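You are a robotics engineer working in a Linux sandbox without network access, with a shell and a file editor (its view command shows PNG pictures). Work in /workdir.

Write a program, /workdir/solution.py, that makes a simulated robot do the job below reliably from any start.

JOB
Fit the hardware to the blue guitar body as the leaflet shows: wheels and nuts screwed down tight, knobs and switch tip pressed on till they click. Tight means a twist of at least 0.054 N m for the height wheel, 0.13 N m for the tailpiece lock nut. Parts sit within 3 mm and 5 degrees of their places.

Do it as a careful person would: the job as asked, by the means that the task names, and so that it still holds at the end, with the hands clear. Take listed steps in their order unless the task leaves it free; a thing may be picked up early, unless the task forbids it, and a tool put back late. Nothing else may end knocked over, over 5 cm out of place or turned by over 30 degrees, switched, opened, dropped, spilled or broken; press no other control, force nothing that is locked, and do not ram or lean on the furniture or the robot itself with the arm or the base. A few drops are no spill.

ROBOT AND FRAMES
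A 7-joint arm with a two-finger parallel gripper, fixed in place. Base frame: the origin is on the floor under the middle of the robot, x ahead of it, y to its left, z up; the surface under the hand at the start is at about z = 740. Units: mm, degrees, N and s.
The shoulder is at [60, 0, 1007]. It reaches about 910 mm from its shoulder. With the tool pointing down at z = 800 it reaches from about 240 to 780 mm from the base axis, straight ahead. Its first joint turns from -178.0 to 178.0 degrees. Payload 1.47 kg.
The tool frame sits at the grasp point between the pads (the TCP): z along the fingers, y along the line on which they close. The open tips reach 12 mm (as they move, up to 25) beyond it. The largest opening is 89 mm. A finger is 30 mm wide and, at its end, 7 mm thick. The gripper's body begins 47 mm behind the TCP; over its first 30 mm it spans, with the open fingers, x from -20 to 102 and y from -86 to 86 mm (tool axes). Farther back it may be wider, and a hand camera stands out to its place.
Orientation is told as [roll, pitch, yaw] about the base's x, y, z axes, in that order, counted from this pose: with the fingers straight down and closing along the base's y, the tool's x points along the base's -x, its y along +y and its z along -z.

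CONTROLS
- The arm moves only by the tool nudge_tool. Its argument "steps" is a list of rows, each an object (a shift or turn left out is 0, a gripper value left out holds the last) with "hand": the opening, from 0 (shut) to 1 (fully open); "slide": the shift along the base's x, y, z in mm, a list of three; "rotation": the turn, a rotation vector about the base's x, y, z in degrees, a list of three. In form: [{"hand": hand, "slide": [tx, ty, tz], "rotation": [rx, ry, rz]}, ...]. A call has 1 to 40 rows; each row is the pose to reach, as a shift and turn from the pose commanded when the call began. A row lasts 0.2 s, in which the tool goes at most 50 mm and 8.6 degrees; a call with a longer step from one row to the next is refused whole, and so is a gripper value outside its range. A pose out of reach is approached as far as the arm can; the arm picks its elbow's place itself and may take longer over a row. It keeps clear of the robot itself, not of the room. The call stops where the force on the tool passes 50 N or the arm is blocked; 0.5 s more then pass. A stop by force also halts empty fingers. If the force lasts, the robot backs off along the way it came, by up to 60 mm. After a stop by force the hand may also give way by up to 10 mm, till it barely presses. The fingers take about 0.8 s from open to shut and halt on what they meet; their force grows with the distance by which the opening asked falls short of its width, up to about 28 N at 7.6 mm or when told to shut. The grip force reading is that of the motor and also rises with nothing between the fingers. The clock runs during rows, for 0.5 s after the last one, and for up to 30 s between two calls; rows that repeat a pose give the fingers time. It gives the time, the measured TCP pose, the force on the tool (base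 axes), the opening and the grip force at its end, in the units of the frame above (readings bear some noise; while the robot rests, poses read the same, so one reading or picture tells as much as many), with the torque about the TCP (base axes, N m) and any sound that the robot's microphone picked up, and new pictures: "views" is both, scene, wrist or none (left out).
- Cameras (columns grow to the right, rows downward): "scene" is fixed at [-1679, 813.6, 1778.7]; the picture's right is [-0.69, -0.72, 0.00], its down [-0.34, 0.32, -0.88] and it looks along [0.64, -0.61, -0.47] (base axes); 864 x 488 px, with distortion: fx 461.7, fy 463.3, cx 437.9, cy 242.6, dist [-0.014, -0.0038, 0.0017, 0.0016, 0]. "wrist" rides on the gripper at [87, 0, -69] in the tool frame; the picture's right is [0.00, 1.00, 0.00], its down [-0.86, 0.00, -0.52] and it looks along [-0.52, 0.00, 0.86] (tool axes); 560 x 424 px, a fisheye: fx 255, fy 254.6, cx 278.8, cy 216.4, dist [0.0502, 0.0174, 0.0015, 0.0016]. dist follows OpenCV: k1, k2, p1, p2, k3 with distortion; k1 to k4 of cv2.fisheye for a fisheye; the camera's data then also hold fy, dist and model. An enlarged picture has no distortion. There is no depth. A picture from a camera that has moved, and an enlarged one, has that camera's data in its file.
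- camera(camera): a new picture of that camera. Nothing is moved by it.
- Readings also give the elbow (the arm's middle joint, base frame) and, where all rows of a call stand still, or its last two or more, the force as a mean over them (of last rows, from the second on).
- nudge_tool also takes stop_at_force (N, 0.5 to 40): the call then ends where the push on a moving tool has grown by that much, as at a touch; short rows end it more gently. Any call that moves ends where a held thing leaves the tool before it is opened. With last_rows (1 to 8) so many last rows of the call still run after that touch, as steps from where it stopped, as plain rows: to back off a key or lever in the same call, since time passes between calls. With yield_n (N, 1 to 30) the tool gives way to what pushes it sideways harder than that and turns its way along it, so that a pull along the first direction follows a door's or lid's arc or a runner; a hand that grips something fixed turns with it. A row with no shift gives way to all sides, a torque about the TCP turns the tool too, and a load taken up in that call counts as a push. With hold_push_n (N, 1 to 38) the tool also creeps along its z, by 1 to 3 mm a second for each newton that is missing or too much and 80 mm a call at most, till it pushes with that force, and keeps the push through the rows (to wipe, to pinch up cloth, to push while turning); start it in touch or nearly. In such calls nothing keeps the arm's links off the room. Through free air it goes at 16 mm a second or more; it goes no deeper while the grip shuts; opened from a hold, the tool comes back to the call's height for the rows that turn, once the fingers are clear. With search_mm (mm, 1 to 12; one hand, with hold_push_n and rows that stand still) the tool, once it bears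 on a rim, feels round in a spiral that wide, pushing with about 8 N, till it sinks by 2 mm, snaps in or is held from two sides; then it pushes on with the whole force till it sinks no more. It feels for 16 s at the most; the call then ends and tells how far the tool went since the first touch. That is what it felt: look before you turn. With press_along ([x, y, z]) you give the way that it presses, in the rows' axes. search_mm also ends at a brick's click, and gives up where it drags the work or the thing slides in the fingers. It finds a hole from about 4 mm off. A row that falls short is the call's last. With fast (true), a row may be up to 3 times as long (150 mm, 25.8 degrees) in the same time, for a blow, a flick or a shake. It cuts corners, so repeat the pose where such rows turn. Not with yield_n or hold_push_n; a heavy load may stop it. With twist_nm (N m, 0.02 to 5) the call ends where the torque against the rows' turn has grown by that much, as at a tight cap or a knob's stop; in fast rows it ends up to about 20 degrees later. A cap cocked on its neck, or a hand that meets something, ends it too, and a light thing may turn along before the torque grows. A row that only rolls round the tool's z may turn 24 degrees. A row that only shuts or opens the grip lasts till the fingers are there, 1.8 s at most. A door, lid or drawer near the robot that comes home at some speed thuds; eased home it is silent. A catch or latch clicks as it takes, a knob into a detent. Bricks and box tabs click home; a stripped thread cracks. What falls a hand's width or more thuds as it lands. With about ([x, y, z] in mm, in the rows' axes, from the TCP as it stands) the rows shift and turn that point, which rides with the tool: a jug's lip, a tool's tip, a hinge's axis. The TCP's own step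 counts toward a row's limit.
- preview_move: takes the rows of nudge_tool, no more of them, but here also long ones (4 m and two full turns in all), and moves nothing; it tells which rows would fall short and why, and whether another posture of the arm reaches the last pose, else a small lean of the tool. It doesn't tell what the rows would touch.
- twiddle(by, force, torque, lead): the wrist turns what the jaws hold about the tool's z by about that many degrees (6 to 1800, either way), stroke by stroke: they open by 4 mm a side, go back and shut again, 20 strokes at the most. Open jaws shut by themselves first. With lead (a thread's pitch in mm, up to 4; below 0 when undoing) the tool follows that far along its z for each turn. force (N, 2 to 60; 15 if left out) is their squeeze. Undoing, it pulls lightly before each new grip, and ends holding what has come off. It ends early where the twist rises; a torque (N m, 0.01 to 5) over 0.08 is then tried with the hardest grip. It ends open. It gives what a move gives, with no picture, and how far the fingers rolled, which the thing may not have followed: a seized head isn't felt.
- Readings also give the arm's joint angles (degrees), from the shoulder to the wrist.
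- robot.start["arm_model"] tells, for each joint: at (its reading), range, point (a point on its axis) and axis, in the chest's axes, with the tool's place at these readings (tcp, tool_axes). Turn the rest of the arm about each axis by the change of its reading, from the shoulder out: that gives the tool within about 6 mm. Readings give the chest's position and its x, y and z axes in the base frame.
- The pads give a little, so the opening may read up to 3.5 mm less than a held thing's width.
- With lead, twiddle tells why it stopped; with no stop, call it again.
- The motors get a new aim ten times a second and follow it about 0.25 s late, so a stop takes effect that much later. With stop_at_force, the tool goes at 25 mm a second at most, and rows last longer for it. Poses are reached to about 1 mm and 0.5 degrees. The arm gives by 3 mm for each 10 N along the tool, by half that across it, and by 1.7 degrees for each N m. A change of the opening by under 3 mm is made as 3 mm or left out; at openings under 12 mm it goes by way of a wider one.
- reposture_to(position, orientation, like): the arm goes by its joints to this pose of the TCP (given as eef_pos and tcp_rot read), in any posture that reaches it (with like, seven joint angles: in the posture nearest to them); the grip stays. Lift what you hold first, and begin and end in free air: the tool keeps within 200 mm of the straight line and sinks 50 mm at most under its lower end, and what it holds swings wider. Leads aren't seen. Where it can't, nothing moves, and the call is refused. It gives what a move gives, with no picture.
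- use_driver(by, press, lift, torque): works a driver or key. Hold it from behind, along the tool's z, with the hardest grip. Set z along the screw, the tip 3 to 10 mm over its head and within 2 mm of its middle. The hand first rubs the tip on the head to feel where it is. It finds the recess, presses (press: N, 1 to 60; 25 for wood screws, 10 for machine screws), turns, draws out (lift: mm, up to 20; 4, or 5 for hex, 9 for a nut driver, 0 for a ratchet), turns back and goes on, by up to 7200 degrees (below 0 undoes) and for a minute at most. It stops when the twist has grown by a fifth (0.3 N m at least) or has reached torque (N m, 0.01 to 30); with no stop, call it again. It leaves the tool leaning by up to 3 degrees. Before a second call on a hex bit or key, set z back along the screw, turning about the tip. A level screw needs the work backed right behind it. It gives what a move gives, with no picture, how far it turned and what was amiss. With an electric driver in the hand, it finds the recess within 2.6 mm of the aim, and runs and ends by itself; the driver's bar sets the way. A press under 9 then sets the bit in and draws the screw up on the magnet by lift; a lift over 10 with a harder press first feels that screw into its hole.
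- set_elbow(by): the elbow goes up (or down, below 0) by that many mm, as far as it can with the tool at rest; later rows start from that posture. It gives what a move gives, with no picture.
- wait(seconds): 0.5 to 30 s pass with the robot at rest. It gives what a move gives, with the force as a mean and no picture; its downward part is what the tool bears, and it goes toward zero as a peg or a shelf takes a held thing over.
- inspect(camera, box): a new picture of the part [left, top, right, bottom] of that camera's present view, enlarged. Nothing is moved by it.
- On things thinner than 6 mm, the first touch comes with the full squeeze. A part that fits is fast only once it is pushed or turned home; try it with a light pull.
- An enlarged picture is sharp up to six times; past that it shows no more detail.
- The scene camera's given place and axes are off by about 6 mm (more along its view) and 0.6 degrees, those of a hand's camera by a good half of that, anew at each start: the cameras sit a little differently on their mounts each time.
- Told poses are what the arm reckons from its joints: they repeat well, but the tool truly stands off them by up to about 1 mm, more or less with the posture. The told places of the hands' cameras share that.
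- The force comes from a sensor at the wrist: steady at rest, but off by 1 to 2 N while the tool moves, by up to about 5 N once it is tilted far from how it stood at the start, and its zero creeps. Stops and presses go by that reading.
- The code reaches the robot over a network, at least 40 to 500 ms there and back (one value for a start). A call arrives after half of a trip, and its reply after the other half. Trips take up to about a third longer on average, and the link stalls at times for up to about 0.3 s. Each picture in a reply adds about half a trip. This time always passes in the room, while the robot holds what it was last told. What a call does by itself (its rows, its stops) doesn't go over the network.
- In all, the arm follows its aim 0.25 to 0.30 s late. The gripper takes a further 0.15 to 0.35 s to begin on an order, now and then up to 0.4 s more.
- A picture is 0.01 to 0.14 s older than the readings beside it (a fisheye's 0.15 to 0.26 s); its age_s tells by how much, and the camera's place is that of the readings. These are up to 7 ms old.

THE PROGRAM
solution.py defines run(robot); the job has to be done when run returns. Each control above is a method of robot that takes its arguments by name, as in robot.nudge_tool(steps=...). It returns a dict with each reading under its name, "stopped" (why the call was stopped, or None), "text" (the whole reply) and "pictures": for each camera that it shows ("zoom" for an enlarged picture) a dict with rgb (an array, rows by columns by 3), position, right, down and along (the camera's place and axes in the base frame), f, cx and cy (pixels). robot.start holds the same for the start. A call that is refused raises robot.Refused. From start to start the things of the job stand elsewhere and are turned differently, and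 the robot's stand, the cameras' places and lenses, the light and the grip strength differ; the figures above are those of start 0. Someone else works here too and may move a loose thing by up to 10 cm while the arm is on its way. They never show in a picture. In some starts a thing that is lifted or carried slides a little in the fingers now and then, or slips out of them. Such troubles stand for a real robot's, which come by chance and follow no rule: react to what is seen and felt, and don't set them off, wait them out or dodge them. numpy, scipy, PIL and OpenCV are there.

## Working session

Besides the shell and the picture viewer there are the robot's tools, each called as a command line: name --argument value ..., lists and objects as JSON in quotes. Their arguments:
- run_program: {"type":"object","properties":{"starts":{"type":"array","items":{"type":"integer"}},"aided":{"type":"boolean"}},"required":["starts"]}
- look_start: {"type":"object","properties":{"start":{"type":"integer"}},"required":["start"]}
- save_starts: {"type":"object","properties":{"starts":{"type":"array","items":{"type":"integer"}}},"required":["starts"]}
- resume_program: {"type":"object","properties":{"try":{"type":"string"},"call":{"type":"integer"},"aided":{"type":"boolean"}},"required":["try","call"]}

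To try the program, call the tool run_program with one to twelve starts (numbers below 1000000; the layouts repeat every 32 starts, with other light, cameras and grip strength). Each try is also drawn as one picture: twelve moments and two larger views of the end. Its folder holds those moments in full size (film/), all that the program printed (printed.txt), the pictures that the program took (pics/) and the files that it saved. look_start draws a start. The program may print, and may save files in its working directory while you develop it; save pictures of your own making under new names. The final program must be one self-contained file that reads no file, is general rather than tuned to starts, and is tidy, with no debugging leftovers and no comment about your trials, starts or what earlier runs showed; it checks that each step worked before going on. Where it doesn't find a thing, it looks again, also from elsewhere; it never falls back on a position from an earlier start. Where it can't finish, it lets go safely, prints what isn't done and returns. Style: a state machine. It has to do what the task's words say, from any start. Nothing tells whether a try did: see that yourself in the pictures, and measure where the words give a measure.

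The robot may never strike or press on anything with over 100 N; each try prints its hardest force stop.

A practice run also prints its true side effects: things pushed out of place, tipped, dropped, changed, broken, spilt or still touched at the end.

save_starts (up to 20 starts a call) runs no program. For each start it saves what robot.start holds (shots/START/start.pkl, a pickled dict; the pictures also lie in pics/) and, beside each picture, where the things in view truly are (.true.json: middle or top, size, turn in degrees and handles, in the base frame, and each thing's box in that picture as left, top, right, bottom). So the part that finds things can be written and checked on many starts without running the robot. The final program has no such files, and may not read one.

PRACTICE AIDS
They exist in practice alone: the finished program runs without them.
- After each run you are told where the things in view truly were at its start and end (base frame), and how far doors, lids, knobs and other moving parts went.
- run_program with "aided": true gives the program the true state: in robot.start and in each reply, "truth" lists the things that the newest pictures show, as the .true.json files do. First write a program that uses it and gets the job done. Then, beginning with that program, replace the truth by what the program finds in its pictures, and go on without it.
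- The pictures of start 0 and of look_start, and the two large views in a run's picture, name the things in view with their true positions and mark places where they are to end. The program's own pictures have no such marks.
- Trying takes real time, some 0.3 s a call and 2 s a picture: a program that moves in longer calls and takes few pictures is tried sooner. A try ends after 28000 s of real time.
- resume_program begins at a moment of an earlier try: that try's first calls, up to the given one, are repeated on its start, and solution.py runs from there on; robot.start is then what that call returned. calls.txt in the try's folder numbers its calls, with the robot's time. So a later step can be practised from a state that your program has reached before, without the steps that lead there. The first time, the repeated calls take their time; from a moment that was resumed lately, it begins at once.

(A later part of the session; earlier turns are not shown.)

```bash
cd /workdir; cat src/a_geom.py src/c_vision.py src/i_find.py
```

```text
import collections
import contextlib
import enum
import functools
import itertools
import math
from typing import NamedTuple

import cv2
import numpy as np
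from scipy.spatial import ConvexHull
from scipy.spatial.transform import Rotation

# ---------------------------------------------------------------- geometry

X, Y, Z = np.eye(3)


def unit(v):
    v = np.asarray(v, float)
    return v / (np.linalg.norm(v, axis=-1, keepdims=True) + 1e-12)


def spin(vector):
    """Rotation matrix of a rotation vector in radians."""
    return cv2.Rodrigues(np.asarray(vector, float))[0]


def turn(axis, degrees):
    return spin(unit(axis) * math.radians(degrees))


def turn_vector(R):
    """Rotation vector of a matrix, in degrees."""
    return Rotation.from_matrix(R).as_rotvec(degrees=True)


def angle(a, b):
    return math.degrees(math.acos(np.clip(unit(a) @ unit(b), -1, 1)))


def swing(a, b):
    """The shortest rotation that takes direction a to direction b."""
    axis = np.cross(a, b)
    if np.linalg.norm(axis) < 1e-9:
        axis = np.cross(a, X if abs(unit(a)[0]) < 0.9 else Y)
    return turn(axis, angle(a, b))


def bearing(v):
    return math.degrees(math.atan2(v[1], v[0]))


def heading(degrees):
    return np.array([math.cos(math.radians(degrees)), math.sin(math.radians(degrees)), 0.0])


def wrap(degrees):
    return (degrees + 180) % 360 - 180


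def plan_distance(a, b):
    return np.linalg.norm((np.asarray(a) - b)[..., :2], axis=-1)


class Pose:
    """A rigid placement: axes R and origin p."""

    def __init__(self, p=(0, 0, 0), R=np.eye(3)):
        self.p, self.R = np.array(p, float), np.array(R, float)

    def __matmul__(self, other):
        if isinstance(other, Pose):
            return Pose(self.R @ other.p + self.p, self.R @ other.R)
        return np.asarray(other, float) @ self.R.T + self.p

    def inverse(self):
        return Pose(-self.R.T @ self.p, self.R.T)

    def local(self, points):
        return (np.asarray(points, float) - self.p) @ self.R

    def shifted(self, by):
        return Pose(self.p + by, self.R)

    def turned(self, R, about):
        return Pose(about + R @ (self.p - about), R @ self.R)

    @property
    def axis(self):
        return self.R[:, 2]


# ---------------------------------------------------------------- pictures and edge fitting


def sample(image, uv):
    """Values of an image at an array of pixel positions."""
    flat = np.asarray(uv, np.float32).reshape(-1, 2)
    padded = np.vstack([flat, np.zeros((-len(flat) % 512 + 512, 2), np.float32)]).reshape(-1, 512, 2)
    values = cv2.remap(image, padded, None, cv2.INTER_LINEAR, borderMode=cv2.BORDER_CONSTANT)
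    return values.reshape(-1, *image.shape[2:])[:len(flat)].reshape(*uv.shape[:-1], *image.shape[2:])


class View:
    """An enlarged picture (a pinhole one) with its camera, and where its edges are."""

    def __init__(self, picture, seat, mount, opening):
        self.rgb = np.ascontiguousarray(picture["rgb"])
        self.f, self.centre = picture["f"], np.array([picture["cx"], picture["cy"]])
        axes = np.array([picture["right"], picture["down"], picture["along"]]).T
        self.told = Pose(picture["position"], Rotation.from_matrix(axes).as_matrix())
        self.camera, self.tool, self.opening = self.told @ mount, self.told @ seat.inverse(), opening
        self.tensors = {}

    def project(self, points):
        q = self.camera.local(points)
        return self.centre + self.f * q[..., :2] / np.maximum(q[..., 2:], 1.0)

    def on_level(self, uv, z):
        """Where the rays through pixels meet the level z."""
        flat = (np.asarray(uv, float) - self.centre) / self.f
        rays = np.concatenate([flat, np.ones_like(flat[..., :1])], -1) @ self.camera.R.T
        return self.camera.p + rays * (z - self.camera.p[2]) / np.minimum(rays[..., 2:], -1e-3)

    def scale(self, point):
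        """Pixels for each millimetre at a point."""
        return self.f / max(self.camera.local(point)[2], 1.0)

    def shows(self, uv):
        return ((uv > 3) & (uv < np.subtract(self.rgb.shape[1::-1], 4))).all(-1)

    def behind_hand(self, points):
        return behind_hand(self.tool.local(points), self.tool.local(self.camera.p), self.opening)

    def tensor(self, blur):
        """Colour gradients as (xx - yy, 2 xy), in units of the weakest edge that counts."""
        if blur not in self.tensors:
            image = cv2.GaussianBlur(np.sqrt(self.rgb.astype(np.float32) + 12), (0, 0), blur)
            gx, gy = (cv2.Sobel(image, cv2.CV_32F, *d) * blur / 8 for d in ((1, 0), (0, 1)))
            floor = 3.0 * math.sqrt(np.percentile((gx * gx + gy * gy).sum(2)[::3, ::3], 35)) + 0.1
            self.tensors[blur] = np.dstack([(gx * gx - gy * gy).sum(2), 2 * (gx * gy).sum(2)]) / floor ** 2
        return self.tensors[blur]

    def contrast(self, uv, normal, blur):
        """Strength of the edge across the given normals at pixels."""
        t = sample(self.tensor(blur), uv)
        nx, ny = normal[..., 0], normal[..., 1]
        along = t[..., 0] * (nx * nx - ny * ny) + t[..., 1] * 2 * nx * ny
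        return np.sqrt(np.maximum(3 * along - 2 * np.hypot(t[..., 0], t[..., 1]), 0))


def projected_edges(edges, pose, view):
    """The edge points that would show if nothing stood before them, with their pixels, normals there and weights."""
    sight = unit(pose.local(view.camera.p) - edges.point)
    a, b, end_on = (np.einsum("ij,ij->i", sight, v) for v in (edges.face1, edges.face2, edges.tangent))
    weight = np.where(a * b < 0, 1.0, edges.crease * (np.minimum(a, b) > 0.12)) * (np.abs(end_on) < 0.96)
    index = np.flatnonzero(weight)
    points = pose @ edges.point[index]
    uv = view.project(points)
    along = view.project(points + 0.2 * edges.tangent[index] @ pose.R.T) - uv
    return points, uv, unit(along[:, ::-1] * [1, -1]), weight[index]


def match_edges(edges, pose, view, reach, hidden=None, shift=(0, 0)):
    """For each edge point that shows: where it is, its normal in the picture, and the way to the best edge near it."""
    points, uv, normal, weight = projected_edges(edges, pose, view)
    uv = uv + shift
    keep = view.shows(uv)
    if hidden is not None and keep.any():
        keep[keep] = ~hidden(points[keep], view)
    points, uv, normal, weight = points[keep], uv[keep], normal[keep], weight[keep]
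    scale = view.scale(points.mean(0)) if len(points) else 1.0
    span = max(reach * scale, 2.5)
    blur = 1.2 if span < 14 else 2.4
    steps = np.linspace(-span, span, 2 * int(span / blur * 1.3 + 1) + 1)
    strength = view.contrast(uv[:, None] + steps[:, None] * normal[:, None], normal[:, None], blur)
    left, mid, right = strength[:, :-2], strength[:, 1:-1], strength[:, 2:]
    merit = (mid >= left) * (mid > right) * mid ** 2 / (mid ** 2 + 1.5) * (1 + 0.1 * np.log1p(mid))
    merit *= 1 - 0.6 * np.abs(steps[1:-1]) / span
    rows, best = np.arange(len(points)), merit.argmax(1)
    l, m, r = left[rows, best], mid[rows, best], right[rows, best]
    gap = steps[best + 1] + (steps[1] - steps[0]) * np.clip(0.5 * (l - r) / (l - 2 * m + r - 1e-9), -0.5, 0.5)
    found = (merit[rows, best] > 0) * m ** 2 / (m ** 2 + 1.5)
    return points, normal, gap, found, weight, scale


def edge_equations(points, normal, view, about):
    """How each gap closes as the shape moves (shift, turn about a point) and as the camera does."""
    q = view.camera.local(points)
    pull = np.column_stack([normal, -(normal * q[:, :2]).sum(1) / q[:, 2]]) * view.f / q[:, 2:]
    world = pull @ view.camera.R.T
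    return np.hstack([world, np.cross(points - about, world)]), -np.hstack([pull, np.cross(q, pull)])


def trust(gap, found, weight, reach, scale):
    """Weights of matched edges, such that stray ones count for little."""
    spread = max(0.35 * reach * scale, 0.7)
    return weight * found / (1 + (gap / spread) ** 2) ** 2 / spread ** 2


def fit_pose(edges, pose, views, reaches, slack, hidden=None, axes=np.eye(3)):
    """Moves a shape till its edges lie on those in the views.

    slack: how far (mm along, degrees about the given axes) the shape is thought to be from where it starts.
    """
    prior, both = pose, np.kron(np.eye(2), axes)
    stiffness = both @ np.diag(8 / np.r_[slack[:3], np.radians(slack[3:])] ** 2) @ both.T
    for reach in reaches:
        H, g = stiffness.copy(), stiffness @ np.r_[prior.p - pose.p, np.radians(turn_vector(prior.R @ pose.R.T))]
        for view in views:
            points, normal, gap, found, weight, scale = match_edges(edges, pose, view, reach, hidden)
            J = edge_equations(points, normal, view, pose.p)[0]
            w = trust(gap, found, weight, reach, scale)
            H += J.T @ (J * w[:, None])
            g += J.T @ (w * gap)
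        step = np.linalg.solve(H, g)
        pose = Pose(pose.p + step[:3], spin(step[3:]) @ pose.R)
    return pose


def agreement(edges, pose, views, hidden=None, within=0.3):
    """The share of a shape's visible edges that the views show, and how many points that rests on."""
    good = total = 0.0
    for view in views:
        _, _, gap, found, weight, scale = match_edges(edges, pose, view, 3 * within, hidden)
        good += (weight * np.minimum(1.25 * found, 1) / (1 + (gap / max(within * scale, 1.0)) ** 4)).sum()
        total += weight.sum()
    return good / (total + 5), total


class EdgeMap:
    """Where a view has edges in each of eight directions, on a coarse grid. Known edges count neither way."""

    EVEN = 0.45

    def __init__(self, view, cell, span, known=()):
        self.view, self.cell, self.span = view, cell, span
        t = view.tensor(1.2)
        size = 2 * np.hypot(t[..., 0], t[..., 1])
        maps = []
        for a in np.arange(8) * np.pi / 4:
            power = np.maximum(3 * (t[..., 0] * math.cos(a) + t[..., 1] * math.sin(a)) - size, 0)
            found = cv2.dilate(power / (power + 1.5), np.ones((cell + 1,) * 2, np.uint8))[::cell, ::cell]
            maps.append(cv2.GaussianBlur(found, (0, 0), 0.6) - self.EVEN)
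        self.maps = np.array(maps, np.float32)
        for edges, pose in known:
            self.discount(edges, pose)
        padded = np.pad(self.maps, ((0, 0), (2 * span,) * 2, (2 * span,) * 2))
        self.windows = np.lib.stride_tricks.sliding_window_view(padded, (2 * span + 1,) * 2, (1, 2))

    def places(self, edges, pose, border):
        """Direction, row, column and weight of the edge points that face the view and lie in it or its border."""
        points, uv, normal, weight = projected_edges(edges, pose, self.view)
        column, row = np.rint(uv / self.cell).astype(int).T + border
        keep = (np.minimum(row, column) >= 0) & (row < self.maps.shape[1] + 2 * border) & (column < self.maps.shape[2] + 2 * border)
        direction = np.rint(np.arctan2(normal[:, 1], normal[:, 0]) * 8 / np.pi).astype(int) % 8
        return direction[keep], row[keep], column[keep], weight[keep], points[keep]

    def discount(self, edges, pose):
        direction, row, column, _, points = self.places(edges, pose, 0)
        if len(points):
            mask = np.zeros(self.maps.shape, np.uint8)
            for nearby in (-1, 0, 1):
                mask[(direction + nearby) % 8, row, column] = 1
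            radius = 1 + round(2.0 * self.view.scale(points.mean(0)) / self.cell)
            mask = np.array([cv2.dilate(m, np.ones((2 * radius + 1,) * 2, np.uint8)) for m in mask])
            self.maps[mask > 0] = np.minimum(self.maps[mask > 0], 0)

    def scores(self, edges, pose, hidden=None):
        """How well a shape's edges are met, for each shift by whole cells."""
        direction, row, column, weight, points = self.places(edges, pose, self.span)
        if hidden is not None:
            weight = weight * ~hidden(points, self.view)
        return np.tensordot(weight.astype(np.float32), self.windows[direction, row, column], 1)

    def best_shift(self, edges, pose, hidden=None):
        """The shift in pixels that lays a shape best on the edges."""
        scores = self.scores(edges, pose, hidden)
        return (np.array(np.unravel_index(scores.argmax(), scores.shape))[::-1] - self.span) * self.cell


# ---------------------------------------------------------------- telling the parts

GRID = 2.0
SMALL = 20.0


def unexplained(world, view, middle, half, on_body):
    """The places round a point of the board's frame where a view shows edges that nothing known accounts for."""
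    relief = world.relief()
    u, v = (np.arange(m - half, m + half, GRID) for m in middle)
    local = level(np.dstack(np.meshgrid(u, v)).reshape(-1, 2))
    points = world.board @ local
    ground = world.ground().at(points)
    points[:, 2] = ground + 3
    uv = view.project(points)
    limit = np.maximum(ground if on_body else 0, world.board.p[2]) + 1
    free = view.shows(uv) & (relief.at(points, 2) < limit)
    along, back = world.leaflet.local(points)[:, :2].T
    free &= (np.abs(along) > LEAFLET_HALF + 10) | (back < -6)
    free[free] = ~behind(relief)(points[free], view)
    free = cv2.erode(free.reshape(len(v), len(u)).astype(np.uint8), np.ones((5, 5), np.uint8), borderValue=1)
    strength = sample(EdgeMap(view, 2, 0, [(BOARD_EDGES, world.board)]).maps.max(0), uv / 2)
    marks = free * ((strength > 0.25) & (local[:, 1] > BENCH_FRONT + 1)).reshape(free.shape)
    return points[cv2.morphologyEx(marks, cv2.MORPH_OPEN, np.ones((3, 3), np.uint8), borderValue=0).ravel() > 0]


def likeliest_cluster(points):
    """Of the groups of points that hang together, the middle and radius of the one most like a part; or None."""
    if len(points) == 0:
        return None
    cells = np.rint((points[:, :2] - points[:, :2].min(0)) / GRID).astype(int)
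    image = np.zeros(cells.max(0) + 1, np.uint8)
    image[tuple(cells.T)] = 1
    count, labels = cv2.connectedComponents(cv2.dilate(image, np.ones((3, 3), np.uint8)))
    best = (0, None)
    for label in range(1, count):
        group = points[labels[tuple(cells.T)] == label]
        middle, radius = cv2.minEnclosingCircle(group[:, :2].astype(np.float32))
        rank = min(len(group), 2 * radius ** 2) * (1 if radius < 62 else 0.001)
        if radius >= 62:
            middle, radius = group[plan_distance(group[:, :2], middle).argmax(), :2], 50
        if len(group) > 10 and rank > best[0]:
            best = (rank, (np.array([*middle, np.median(group[:, 2])]), radius))
    return best[1]


def resting_axes(kind, slopes):
    """The ways a part may lie; one that is not round lies on a face, level or on one of the slopes (rotations)."""
    if kind.round:
        return [turn(heading(a), tilt) for tilt in np.arange(9) * 22.5
                for a in np.linspace(0, 360, 1 + int(23 * math.sin(math.radians(tilt))), endpoint=False)]
    sweeps = ((0, 180), (90, 180)) if kind in REVERSIBLE else ((0, 180), (90, 360), (180, 180))
    return [slope @ turn(Z, yaw) @ turn(Y, roll)
            for slope in slopes for roll, sweep in sweeps for yaw in np.arange(0, sweep, 200 / kind.half[1])]


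def slopes_near(world, spot, radius):
    """Level, and the tilts of a thing that leans on an edge of the board or on what stands on the body."""
    local = world.board.local(spot)
    if local[2] > BOARD_HEIGHT:
        return [np.eye(3)] + [turn(heading(a), 16) for a in range(0, 360, 60)]
    downhill = [world.board.R[:, k] * np.sign(local[k]) for k in (0, 1) if abs(abs(local[k]) - BOARD_HALF[k]) < radius]
    return [np.eye(3)] + [turn(np.cross(Z, way), tilt) for way in downhill for tilt in (12, 24, 36)]


def looks_yellow(kind, pose, views):
    colours = []
    for view in views:
        points, centre = projected_edges(kind.edges, pose, view)[0], pose @ kind.middle
        uv = view.project(centre + 0.85 * (points - centre))
        colours.append(sample(view.rgb, uv[view.shows(uv)]).astype(float))
    red, _, blue = np.vstack([*colours, np.zeros((1, 3))]).T
    return np.percentile((red - blue) / (red + blue + 20), 70) > 0.23


def match(kind, pose, views, hidden):
    """The share of a part's edges that views show, and the length of edge that this rests on."""
    share, count = agreement(kind.edges, pose, views, hidden, 0.25 + kind.radius / 200)
    return share, count * kind.pitch / len(views)


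def settle(world, kind, pose, views, hidden):
    """A part at a pose that fits the views: the right way up if either will do, and level if it nearly is."""
    outward = unit((pose.p - world.board.p) * [1, 1, 0])
    if kind in REVERSIBLE and pose.axis @ (Z + 0.4 * outward) < 0:
        pose = pose.turned(turn(pose.R[:, 1], 180), pose @ kind.middle)
    centre = pose @ kind.middle
    rise = world.ground().at(centre) + TIP_LYING_HEIGHT - centre[2]
    if kind is SWITCH_TIP and abs(angle(pose.axis, Z) - TIP_LYING_TILT) < 9 and abs(rise) < 1.5:
        pose = pose.turned(turn(np.cross(Z, pose.axis), TIP_LYING_TILT - angle(pose.axis, Z)), centre).shifted(Z * rise)
    if angle(pose.axis, Z) < 6:
        pose = pose.turned(swing(pose.axis, Z), pose @ kind.middle)
        pose = fit_pose(kind.edges, pose, views, (0.7, 0.5, 0.5), (2, 2, 2, 0.01, 0.01, 2), hidden)
    return Part(kind, pose, views)


def refine(kind, pose, views, hidden):
    reaches = [min(reach, max(kind.radius / 6, 2)) for reach in (4, 4, 3, 3, 2, 2, 1.2, 1.2, 0.7, 0.5, 0.5)]
    return fit_pose(kind.edges, pose, views, reaches, (4, 4, 4, 15, 15, 15), hidden)


def recognise(world, views, spot, reach, shapes):
    """The part, of one of the shapes, that views show within reach of a spot; or None."""
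    ground, hidden = world.ground(), behind(world.relief(pins=False))
    levels = np.r_[ground.at(ball(spot, 14)), world.relief().at(spot)]
    spot = np.array([*spot[:2], (levels.min() + levels.max()) / 2])
    across, up = np.linspace(-reach, reach, 41), np.linspace(-1, 1, 15) * (np.ptp(levels) / 2 + 1.5)
    offsets = np.stack(np.meshgrid(across, across, up), -1).reshape(-1, 3)
    maps, lookups = [], []
    for view in views:
        cells = np.rint((view.project(spot + offsets) - view.project(spot)) / 4).astype(int)
        maps.append(EdgeMap(view, 4, np.abs(cells).max(), [(BOARD_EDGES, world.board)]))
        lookups.append((cells + maps[-1].span) @ [1, 2 * maps[-1].span + 1])
    best = (0, None, None)
    for kinds in shapes:
        kind, guesses, tried = kinds[0], [], []
        for R in resting_axes(kind, slopes_near(world, spot, kind.radius)):
            pose = Pose(spot - R @ kind.middle - Z * ((kind.hull - kind.middle) @ R[2]).min(), R)
            scores = sum(m.scores(kind.edges, pose).ravel()[lookup] for m, lookup in zip(maps, lookups))
            guesses.append((scores.max(), pose.shifted(offsets[scores.argmax()])))
        for _, pose in sorted(guesses, key=lambda guess: -guess[0])[:60]:
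            if sum(angle(pose.axis, axis) < 50 for axis in tried) > 3:
                continue
            tried.append(pose.axis)
            pose = refine(kind, pose, views, hidden)
            share, length = match(kind, pose, views, hidden)
            merit = (share - 0.3) * length * (0.7 if kind is BRIDGE and pose.axis[2] < -0.5 else 1)
            taken = any(part.kind.distance(part.pose.local(pose @ kind.middle)) < 0 for part in world.parts)
            if merit > best[0] and share > 0.45 and not taken and ground.clearance(pose @ kind.hull) > -3.5:
                named = [k for k in kinds if k.yellow == looks_yellow(kind, pose, views)]
                best = (merit, named[0], pose) if named else best
    merit, kind, pose = best
    return settle(world, kind, pose, views, hidden) if kind and merit > 1.2 * kind.radius else None


def follow(edges, pose, view, search, slack, hidden, axes=np.eye(3)):
    """Fits a shape to one view, first looking for it up to search mm aside. Gives its pose and the share of edges met."""
    scale = view.scale(pose.p)
    shift = EdgeMap(view, 3, math.ceil(search * scale / 3)).best_shift(edges, pose, hidden)
    guess = pose.shifted(view.on_level(view.project(pose.p) + shift, pose.p[2]) - pose.p)
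    fits = [fit_pose(edges, start, [view], (1.5, 1.2, 0.8, 0.5, 0.5), slack, hidden, axes) for start in (pose, guess)]
    shares = [agreement(edges, fit, [view], hidden, 0.35)[0] for fit in fits]
    better = int(shares[1] > 1.15 * shares[0])
    return fits[better], shares[better]
```

```bash
cd /workdir; cat src/j_scout.py src/h_body.py src/b_shape.py
```

```text
ZONE_HALF = 125.0
NEAR_ZONES = [(180, -105), (390, -105), (390, 105), (180, 105), (-190, 105), (-400, 105), (-400, -105), (-190, -105)]
FAR_ZONES = [(0, -105), (0, 105), (580, -105), (580, 105), (-590, 105), (-590, -105)]


class Scout:
    """Finds out where everything is."""

    def __init__(self, robot, arm, eyes):
        self.robot, self.arm, self.eyes = robot, arm, eyes
        self.world = None

    def look(self, eye, points, relief=None):
        """A view of some points from eye, or None if the camera cannot get there."""
        relief = relief or self.world.relief()
        tool = self.eyes.stance(relief, eye, points, self.arm.opening)
        if tool is None:
            return None
        travel(self.arm, relief, tool)
        return self.eyes.shoot(points)

    def find_body(self):
        arm, eyes = self.arm, self.eyes
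        picture = self.robot.start["pictures"]["wrist"]
        for azimuth in (0, 50, -50, 100, -100, None):
            camera = arm.tool @ eyes.seat
            body, match = rough_body(picture["rgb"], lambda points: eyes.fisheye(camera.local(points)))
            if match > 0.4:
                break
            if azimuth is None:
                raise Trouble("the guitar body is not in sight")
            arm.move(Pose([*arm.tool.p[:2], ROUGH_BENCH + 350], arm.tool.R))
            arm.move(Pose(heading(azimuth) * 400 + Z * (ROUGH_BENCH + 350), hand_axes(azimuth)))
            picture = self.robot.camera(camera="wrist")["pictures"]["wrist"]
        arm.move(Pose([*arm.tool.p[:2], max(arm.tool.p[2], ROUGH_BENCH + 330)], arm.tool.R), opening=FULL_OPENING)
        self.world = World(body)
        view = self.look(body @ (0, 30, 360), patch(body, (-230, 250), (-170, 170)))
        if view is None:
            raise Trouble("the guitar body is out of reach")
        body, match = rough_body(view.rgb, view.project)
        body = fit_pose(OUTLINE_EDGES, body, [view], (10, 10, 6, 6, 3, 3), (20, 20, 1, 0.05, 0.05, 5), behind())
        self.world = World(body)
        self.world.leaflet = self.find_leaflet()

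    def true_camera(self):
        """Feels the height of the body, then fits the camera's mount to views of the body from all round."""
        arm, eyes, world = self.arm, self.eyes, self.world
        relief, spot = world.relief(), world.body @ (-35, -55, 0)
        above = Pose(spot + Z * (tip_reach(20) + 12), hand_axes(arm.azimuth(spot)))
        travel(arm, relief, above, opening=20)
        fingers = eyes.shoot(arm.tool @ ball(Z * 12, 24))
        if not arm.feel(-Z * 24, 2.0, 0.6):
            raise Trouble("the body's top was not felt")
        body = Pose([*world.body.p[:2], arm.tool.p[2] - tip_reach(arm.opening)], world.body.R)
        arm.move(above)
        views, tools = [], []
        stations = [((-50, 25), (-125, 65), (-45, 95)), ((100, -40), (45, 165), (-140, 50))]
        for (at, *ranges), way in zip(stations, (1, -1)):
            for roll, height in ((-150, 110), (-90, 70), (-30, 110), (30, 70), (90, 110), (150, 70))[::way]:
                spot = body @ (*at, height)
                travel(arm, relief, Pose(spot, hand_axes(arm.azimuth(spot) - roll)), opening=FULL_OPENING)
                tools.append(arm.tool)
                views.append(eyes.shoot(patch(body, *ranges, 10)))
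        seats = [tool.inverse() @ view.told for tool, view in zip(tools, views)]
        eyes.seat = Pose(np.mean([seat.p for seat in seats], 0), Rotation.from_matrix([seat.R for seat in seats]).mean().as_matrix())
        arm.bias = np.mean([tool.p - (view.told @ eyes.seat.inverse()).p for tool, view in zip(tools, views)], 0)
        arm.aim = arm.aim.shifted(-arm.bias)
        body, eyes.mount = calibrate(body, views)
        match = agreement(EXACT_EDGES, body, views, behind())[0]
        if match < 0.45:
            raise Trouble("the body's fittings are not where its outline puts them")
        fingers.camera, fingers.tool = fingers.told @ eyes.mount, fingers.told @ eyes.seat.inverse()
        seen = fit_pose(finger_edges(fingers.opening), fingers.tool, [fingers], (1.5, 1, 0.5, 0.5), (1, 1, 0.01, 0.01, 0.01, 0.01))
        eyes.grip_offset = fingers.tool.local(seen.p) * Y
        self.world = World(body)
        self.world.leaflet = world.leaflet
        self.world.leaflet = self.find_leaflet()

    def find_leaflet(self):
        world = self.world
        for u in (90, 0, 180):
            view = self.look(world.body @ (u, 80, 360), patch(world.board, (u - 290, u + 290), (170, 280), -BOARD_HEIGHT))
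            leaflet = view and leaflet_edge(world, view)
            if leaflet:
                return leaflet
        return world.board @ Pose((90, BOARD_HALF[1] + 25, -BOARD_HEIGHT))

    def follow_body(self):
        """Looks at the body again, as it may have been moved."""
        world = self.world
        view = self.look(world.body @ (0, 20, 330), patch(world.body, (-300, 300), (-220, 220)))
        if view is None:
            raise Trouble("the guitar body is out of reach")
        rough, share = rough_body(view.rgb, view.project)
        moved = share > 0.4 and plan_distance(rough @ (200, 0, 0), world.body @ (200, 0, 0)) + plan_distance(rough.p, world.body.p) > 20
        body = Pose([*rough.p[:2], world.body.p[2]], rough.R) if moved else world.body
        slack = (20, 20, 0.01, 0.01, 0.01, 5)
        world.move_body(fit_pose(OUTLINE_EDGES, body, [view], (12, 12, 8, 6, 4, 3, 2), slack, behind()))
        views = [self.look(world.body @ (u, v, 220), patch(world.body, (u - 70, u + 70), (v - 70, v + 70))) for u, v in ((-60, 25), (105, -45))]
        hidden = behind(world.relief(pins=False))
        world.move_body(fit_pose(EXACT_EDGES, world.body, [v for v in views if v], (3, 3, 2, 2, 1, 1, 0.6), slack, hidden))

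    def views_round(self, centre, radius, without=()):
        """Close views of a place from three sides, steeper where something is in the way."""
        relief, views = self.world.relief(), []
        others, first = self.world.relief(without, pins=False), yaw_and_lean(self.arm.tool.R)[0]
        rim = np.array([centre + heading(a) * 8 for a in range(0, 360, 45)])
        for side in (0, 120, 240):
            for aside, up in ((75, 185), (50, 195), (25, 200), (0, 215), (-40, 240)):
                eye = centre + heading(first + side) * aside + Z * up
                view = (aside <= 0 or others.hides(rim, eye).mean() < 0.4) and self.look(eye, ball(centre, radius), relief)
                if view:
                    views.append(view)
                    break
        return views

    def examine(self, spot, size):
        """The part at a spot where something of about a size (radius) lies, or None."""
        small = size < SMALL
        views = self.views_round(spot + Z * (3 if small else 7), 32 if small else 75)
        shapes = [kinds for kinds in SHAPES if (kinds[0].radius < SMALL or not small)]
        part = recognise(self.world, views, spot, 12 if small else 32, shapes) if len(views) > 1 else None
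        if part and not small and part.kind.radius < SMALL:
            return self.examine(part.centre - Z * 3, part.kind.radius)
        return part

    def locate(self, part):
        """Looks closely at a part that is thought to lie at its pose. Gives it as it is seen, or None."""
        world, kind = self.world, part.kind
        views = self.views_round(part.centre, kind.radius + 20, [part])
        world.parts.remove(part)
        if len(views) < 2:
            return None
        hidden = behind(world.relief(pins=False))
        pose = refine(kind, part.pose, views, hidden)
        if match(kind, pose, views, hidden)[0] > 0.6 and angle(pose.axis, Z) < 5 and kind.yellow == looks_yellow(kind, pose, views):
            found = settle(world, kind, pose, views, hidden)
        else:
            found = recognise(world, views, part.centre, 20, [[kind]])
        if found:
            world.parts.append(found)
        return found

    def search(self, zones, on_body, enough):
        """Looks over zones (middles in the board's frame), then examines what shows there till enough() holds."""
        world, marks, views = self.world, [np.zeros((0, 3))], []
        for u, v in zones:
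            points = patch(world.board, (u - ZONE_HALF, u + ZONE_HALF), (max(v - ZONE_HALF, BENCH_FRONT - 20), v + ZONE_HALF))
            for nearer in (1, 0.8, 0.6):
                view = self.look(world.board @ (u * nearer, v * nearer, 300), points)
                if view:
                    views.append(((u, v), view))
                    break
        hidden = behind(world.relief())
        world.board = fit_pose(BOARD_EDGES, world.board, [view for _, view in views], (3, 2, 1), (1, 1, 0.01, 0.001, 0.001, 0.1), hidden)
        marks = np.vstack(marks + [unexplained(world, view, middle, ZONE_HALF, on_body) for middle, view in views])
        world.clutter = marks
        for _ in range(30):
            cluster = likeliest_cluster(marks)
            if cluster is None or enough():
                break
            spot, size = cluster
            part = self.examine(spot, size)
            if part:
                world.parts.append(part)
                outline = cv2.convexHull((part.pose @ part.kind.hull)[:, :2].astype(np.float32))
                marks = marks[[cv2.pointPolygonTest(outline, (x, y), True) < -0.6 * part.kind.height - 4 for x, y, _ in marks]]
                world.clutter = marks
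            else:
                marks = marks[plan_distance(marks, spot) > size + 1]
        return enough()


# ---------------------------------------------------------------- finding the body and truing the camera

ROUGH_BENCH = 740.0


def rough_body(rgb, project):
    """The body's pose to a few millimetres from its blue, and how well it matched (1 at best)."""
    step, low, z = 5.0, np.array([-500.0, -1000.0]), ROUGH_BENCH + BOARD_HEIGHT + BODY_HEIGHT
    cells = np.dstack(np.meshgrid(np.arange(320), np.arange(400)))
    colour = sample(rgb.astype(np.float32), project(np.dstack([cells * step + low, np.full(cells.shape[:2], z)])))
    blue = (colour[..., 2] - colour[..., 0]) / (colour[..., 2] + colour[..., 0] + 20) > 0.15
    unknown = (colour.max(-1) < 45) | (colour.min(-1) > 190)
    evidence = np.where(blue, 1, np.where(unknown, 0, -1)).astype(np.float32)
    best = (-1.0, None)
    for yaw in range(0, 360, 3):
        inside = np.zeros((105, 105), np.uint8)
        outline = level(BODY_OUTLINE) @ turn(Z, yaw).T
        cv2.fillPoly(inside, [np.rint((outline[:, :2] / step + 52) * 16).astype(np.int32)], 1, shift=4)
        template = 2.0 * inside - cv2.dilate(inside, np.ones((9, 9), np.uint8))
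        _, score, _, at = cv2.minMaxLoc(cv2.matchTemplate(evidence, template.astype(np.float32), cv2.TM_CCORR))
        if score / np.abs(template).sum() > best[0]:
            best = (score / np.abs(template).sum(), Pose([*(np.add(at, 52) * step + low), z], turn(Z, yaw)))
    return best[1], best[0]


def calibrate(body, views):
    """Fits the body's pose, at the height it has, and the camera's error on its mount together."""
    edges, mount = EXACT_EDGES, Pose()
    maps = [EdgeMap(view, 2, round(6 * view.scale(body.p))) for view in views]
    stiffness = 8 / np.r_[20, 20, 0.001, np.radians([0.05, 0.05, 5]), [4] * 3, np.radians([0.5] * 3)] ** 2
    for reach in (14, 14, 7, 7, 4, 4, 2, 2, 1, 1, 0.6, 0.6, 0.6):
        off = np.r_[np.zeros(3), np.cross(body.axis, Z), -mount.p, -np.radians(turn_vector(mount.R))]
        H, g = np.diag(stiffness), stiffness * off
        for view, edge_map in zip(views, maps):
            shift = edge_map.best_shift(edges, body) if reach > 2 else np.zeros(2)
            points, normal, gap, found, weight, scale = match_edges(edges, body, view, min(reach, 2), behind(), shift)
            J = np.hstack(edge_equations(points, normal, view, body.p))
            w = trust(gap, found, weight, min(reach, 2), scale) / (1 + (np.linalg.norm(shift) / scale / reach * 2) ** 2) ** 2
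            H += J.T @ (J * w[:, None])
            g += J.T @ (w * (gap + normal @ shift))
        step = np.linalg.solve(H, g)
        body = Pose(body.p + step[:3], spin(step[3:6]) @ body.R)
        mount = mount @ Pose(step[6:9], spin(step[9:]))
        for view in views:
            view.camera = view.told @ mount
    return body, mount


def patch(frame, u, v, z=0.0):
    """A grid of points over ranges of a frame's x and y."""
    return frame @ level(np.dstack(np.meshgrid(np.linspace(*u, 5), np.linspace(*v, 5))).reshape(-1, 2), z)


def leaflet_edge(world, view):
    """The middle of the leaflet's front edge on the bench, from where its white paper begins; or None."""
    u, v = np.arange(-400, 560, 2.0), np.arange(178, 330, 1.0)
    grid = world.board @ np.dstack([*np.meshgrid(u, v), np.full((len(v), len(u)), -BOARD_HEIGHT)])
    colour = sample(view.rgb, view.project(grid)).astype(float)
    bench = np.median(colour[:20][colour[:20].max(-1) > 0], 0)
    paper = (colour.min(-1) > 1.3 * bench.min()) & (np.ptp(colour / bench.mean(), axis=-1) < 0.25 * colour.mean(-1) / bench.mean())
    paper = cv2.morphologyEx(paper.astype(np.uint8), cv2.MORPH_OPEN, np.ones((3, 21), np.uint8))
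    columns = np.flatnonzero(paper.any(0))
    front = np.column_stack([u[columns], v[paper.argmax(0)[columns]]])
    best = np.zeros(len(front), bool)
    for a, b in zip(front[::4], front[50::4]):
        on_line = np.abs(np.cross(level(front - a), unit(level([b - a])))[:, 2]) < 2.5
        best = on_line if on_line.sum() > best.sum() and abs(bearing(b - a)) < 20 else best
    if best.sum() < 100:
        return None
    slope, offset = np.polyfit(*front[best].T, 1)
    middle = (front[best, 0].min() + front[best, 0].max()) / 2
    return world.board @ Pose((middle, slope * middle + offset, -BOARD_HEIGHT), turn(Z, bearing((1, slope))))


# ---------------------------------------------------------------- shapes


class Edges:
    """Points on a shape's edges, with tangents and the normals of the two faces that meet there.

    Each shows where it is part of the outline; one with a crease weight also shows on the inside.
    """

    def __init__(self, rows):
        self.rows = rows = np.asarray(rows, float).reshape(-1, 13)
        self.point, self.tangent = rows[:, 0:3], rows[:, 3:6]
        self.face1, self.face2, self.crease = rows[:, 6:9], rows[:, 9:12], rows[:, 12]

    def __add__(self, other):
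        return Edges(np.vstack([self.rows, other.rows]))

    def placed(self, pose):
        turned = [v @ pose.R.T for v in (self.tangent, self.face1, self.face2)]
        return Edges(np.column_stack([pose @ self.point, *turned, self.crease]))


def rounded_path(half, sides):
    """Points round a rectangle (which may shrink to a line or a point), with outward normals."""
    angles = (np.arange(sides) * 360 / sides).reshape(4, -1)
    points, normals = [], []
    for quarter, sign in zip(angles, ((1, 1), (-1, 1), (-1, -1), (1, -1))):
        for a in [*quarter, quarter[0] + 90]:
            points.append([sign[0] * half[0], sign[1] * half[1], 0.0])
            normals.append(heading(a))
    return np.array(points), np.array(normals)


def swept_edges(path, normals, profile, pitch, upright=0.0):
    """Edges of a profile of (offset, height, crease) points swept round a closed path."""
    rings = [path + r * normals + z * Z for r, z, _ in profile]
    along = np.roll(rings[int(np.argmax([r for r, _, _ in profile]))], -1, 0)
    along = along - rings[int(np.argmax([r for r, _, _ in profile]))]
    keep = np.linalg.norm(along, axis=1) > 1e-6
    outward = unit(np.cross(along[keep], Z))
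    slopes = [(0.0, -1.0)] + [unit([b[1] - a[1], a[0] - b[0]]) for a, b in zip(profile, profile[1:])] + [(0.0, 1.0)]
    faces = [outward * nr + nz * Z for nr, nz in slopes]
    rows = []
    for k, ring in enumerate(rings):
        start, step = ring[keep], np.roll(ring, -1, 0)[keep] - ring[keep]
        ends = np.cumsum(np.linalg.norm(step, axis=1))
        count = max(12, int(ends[-1] / pitch))
        for s in (np.arange(count) + 0.5) * ends[-1] / count:
            i = int(np.searchsorted(ends, s))
            at = start[i] + step[i] - unit(step[i]) * (ends[i] - s)
            rows.append([*at, *unit(step[i]), *faces[k][i], *faces[k + 1][i], profile[k][2]])
        if k + 1 < len(rings) and profile[k + 1][1] != profile[k][1]:
            rise = rings[k + 1][keep] - start
            count = int(np.linalg.norm(rise[0]) / pitch + 0.3)
            for i in range(len(start)):
                for s in (np.arange(count) + 0.5) / max(count, 1):
                    rows.append([*(start[i] + s * rise[i]), *unit(rise[i]), *faces[k + 1][i], *faces[k + 1][i - 1], upright])
    return Edges(rows)


def marking(at, radius, half=(0, 0), facing=1, pitch=1.2, weight=1.0):
    """A closed line drawn on a flat face that looks up (facing 1) or down (-1)."""
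    edges = swept_edges(*rounded_path(half, 32), [(radius, 0, weight)], pitch).placed(Pose(at))
    edges.face1[:] = edges.face2[:] = facing * Z
    return edges


class Solid:
    """A profile of (radius, height, crease) points swept round a rectangle of the given half sizes."""

    def __init__(self, profile, half=(0, 0), at=(0, 0, 0), sides=32):
        self.profile, self.half, self.at, self.sides = profile, np.array(half, float), np.array(at, float), sides
        self.radii, self.heights = np.array(profile, float)[:, :2].T

    def edges(self, pitch):
        return swept_edges(*rounded_path(self.half, self.sides), self.profile, pitch).placed(Pose(self.at))

    def distance(self, points):
        """About how far points lie outside (below 0: inside)."""
        q = points - self.at
        over = np.abs(q[..., :2]) - self.half
        side = np.linalg.norm(np.maximum(over, 0), axis=-1) + np.minimum(over.max(-1), 0)
        side = side - np.interp(q[..., 2], self.heights, self.radii)
        end = np.maximum(self.heights[0] - q[..., 2], q[..., 2] - self.heights[-1])
        return np.hypot(np.maximum(side, 0), np.maximum(end, 0)) + np.minimum(np.maximum(side, end), 0)

    def hull(self):
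        path, normals = rounded_path(self.half, 24)
        return np.vstack([path + r * normals + z * Z for r, z, _ in self.profile]) + self.at


def block(low, high):
    low, high = np.array(low, float), np.array(high, float)
    return Solid([(0.01, low[2], 1), (0.01, high[2], 1)], (high - low)[:2] / 2, [*(low + high)[:2] / 2, 0])
```

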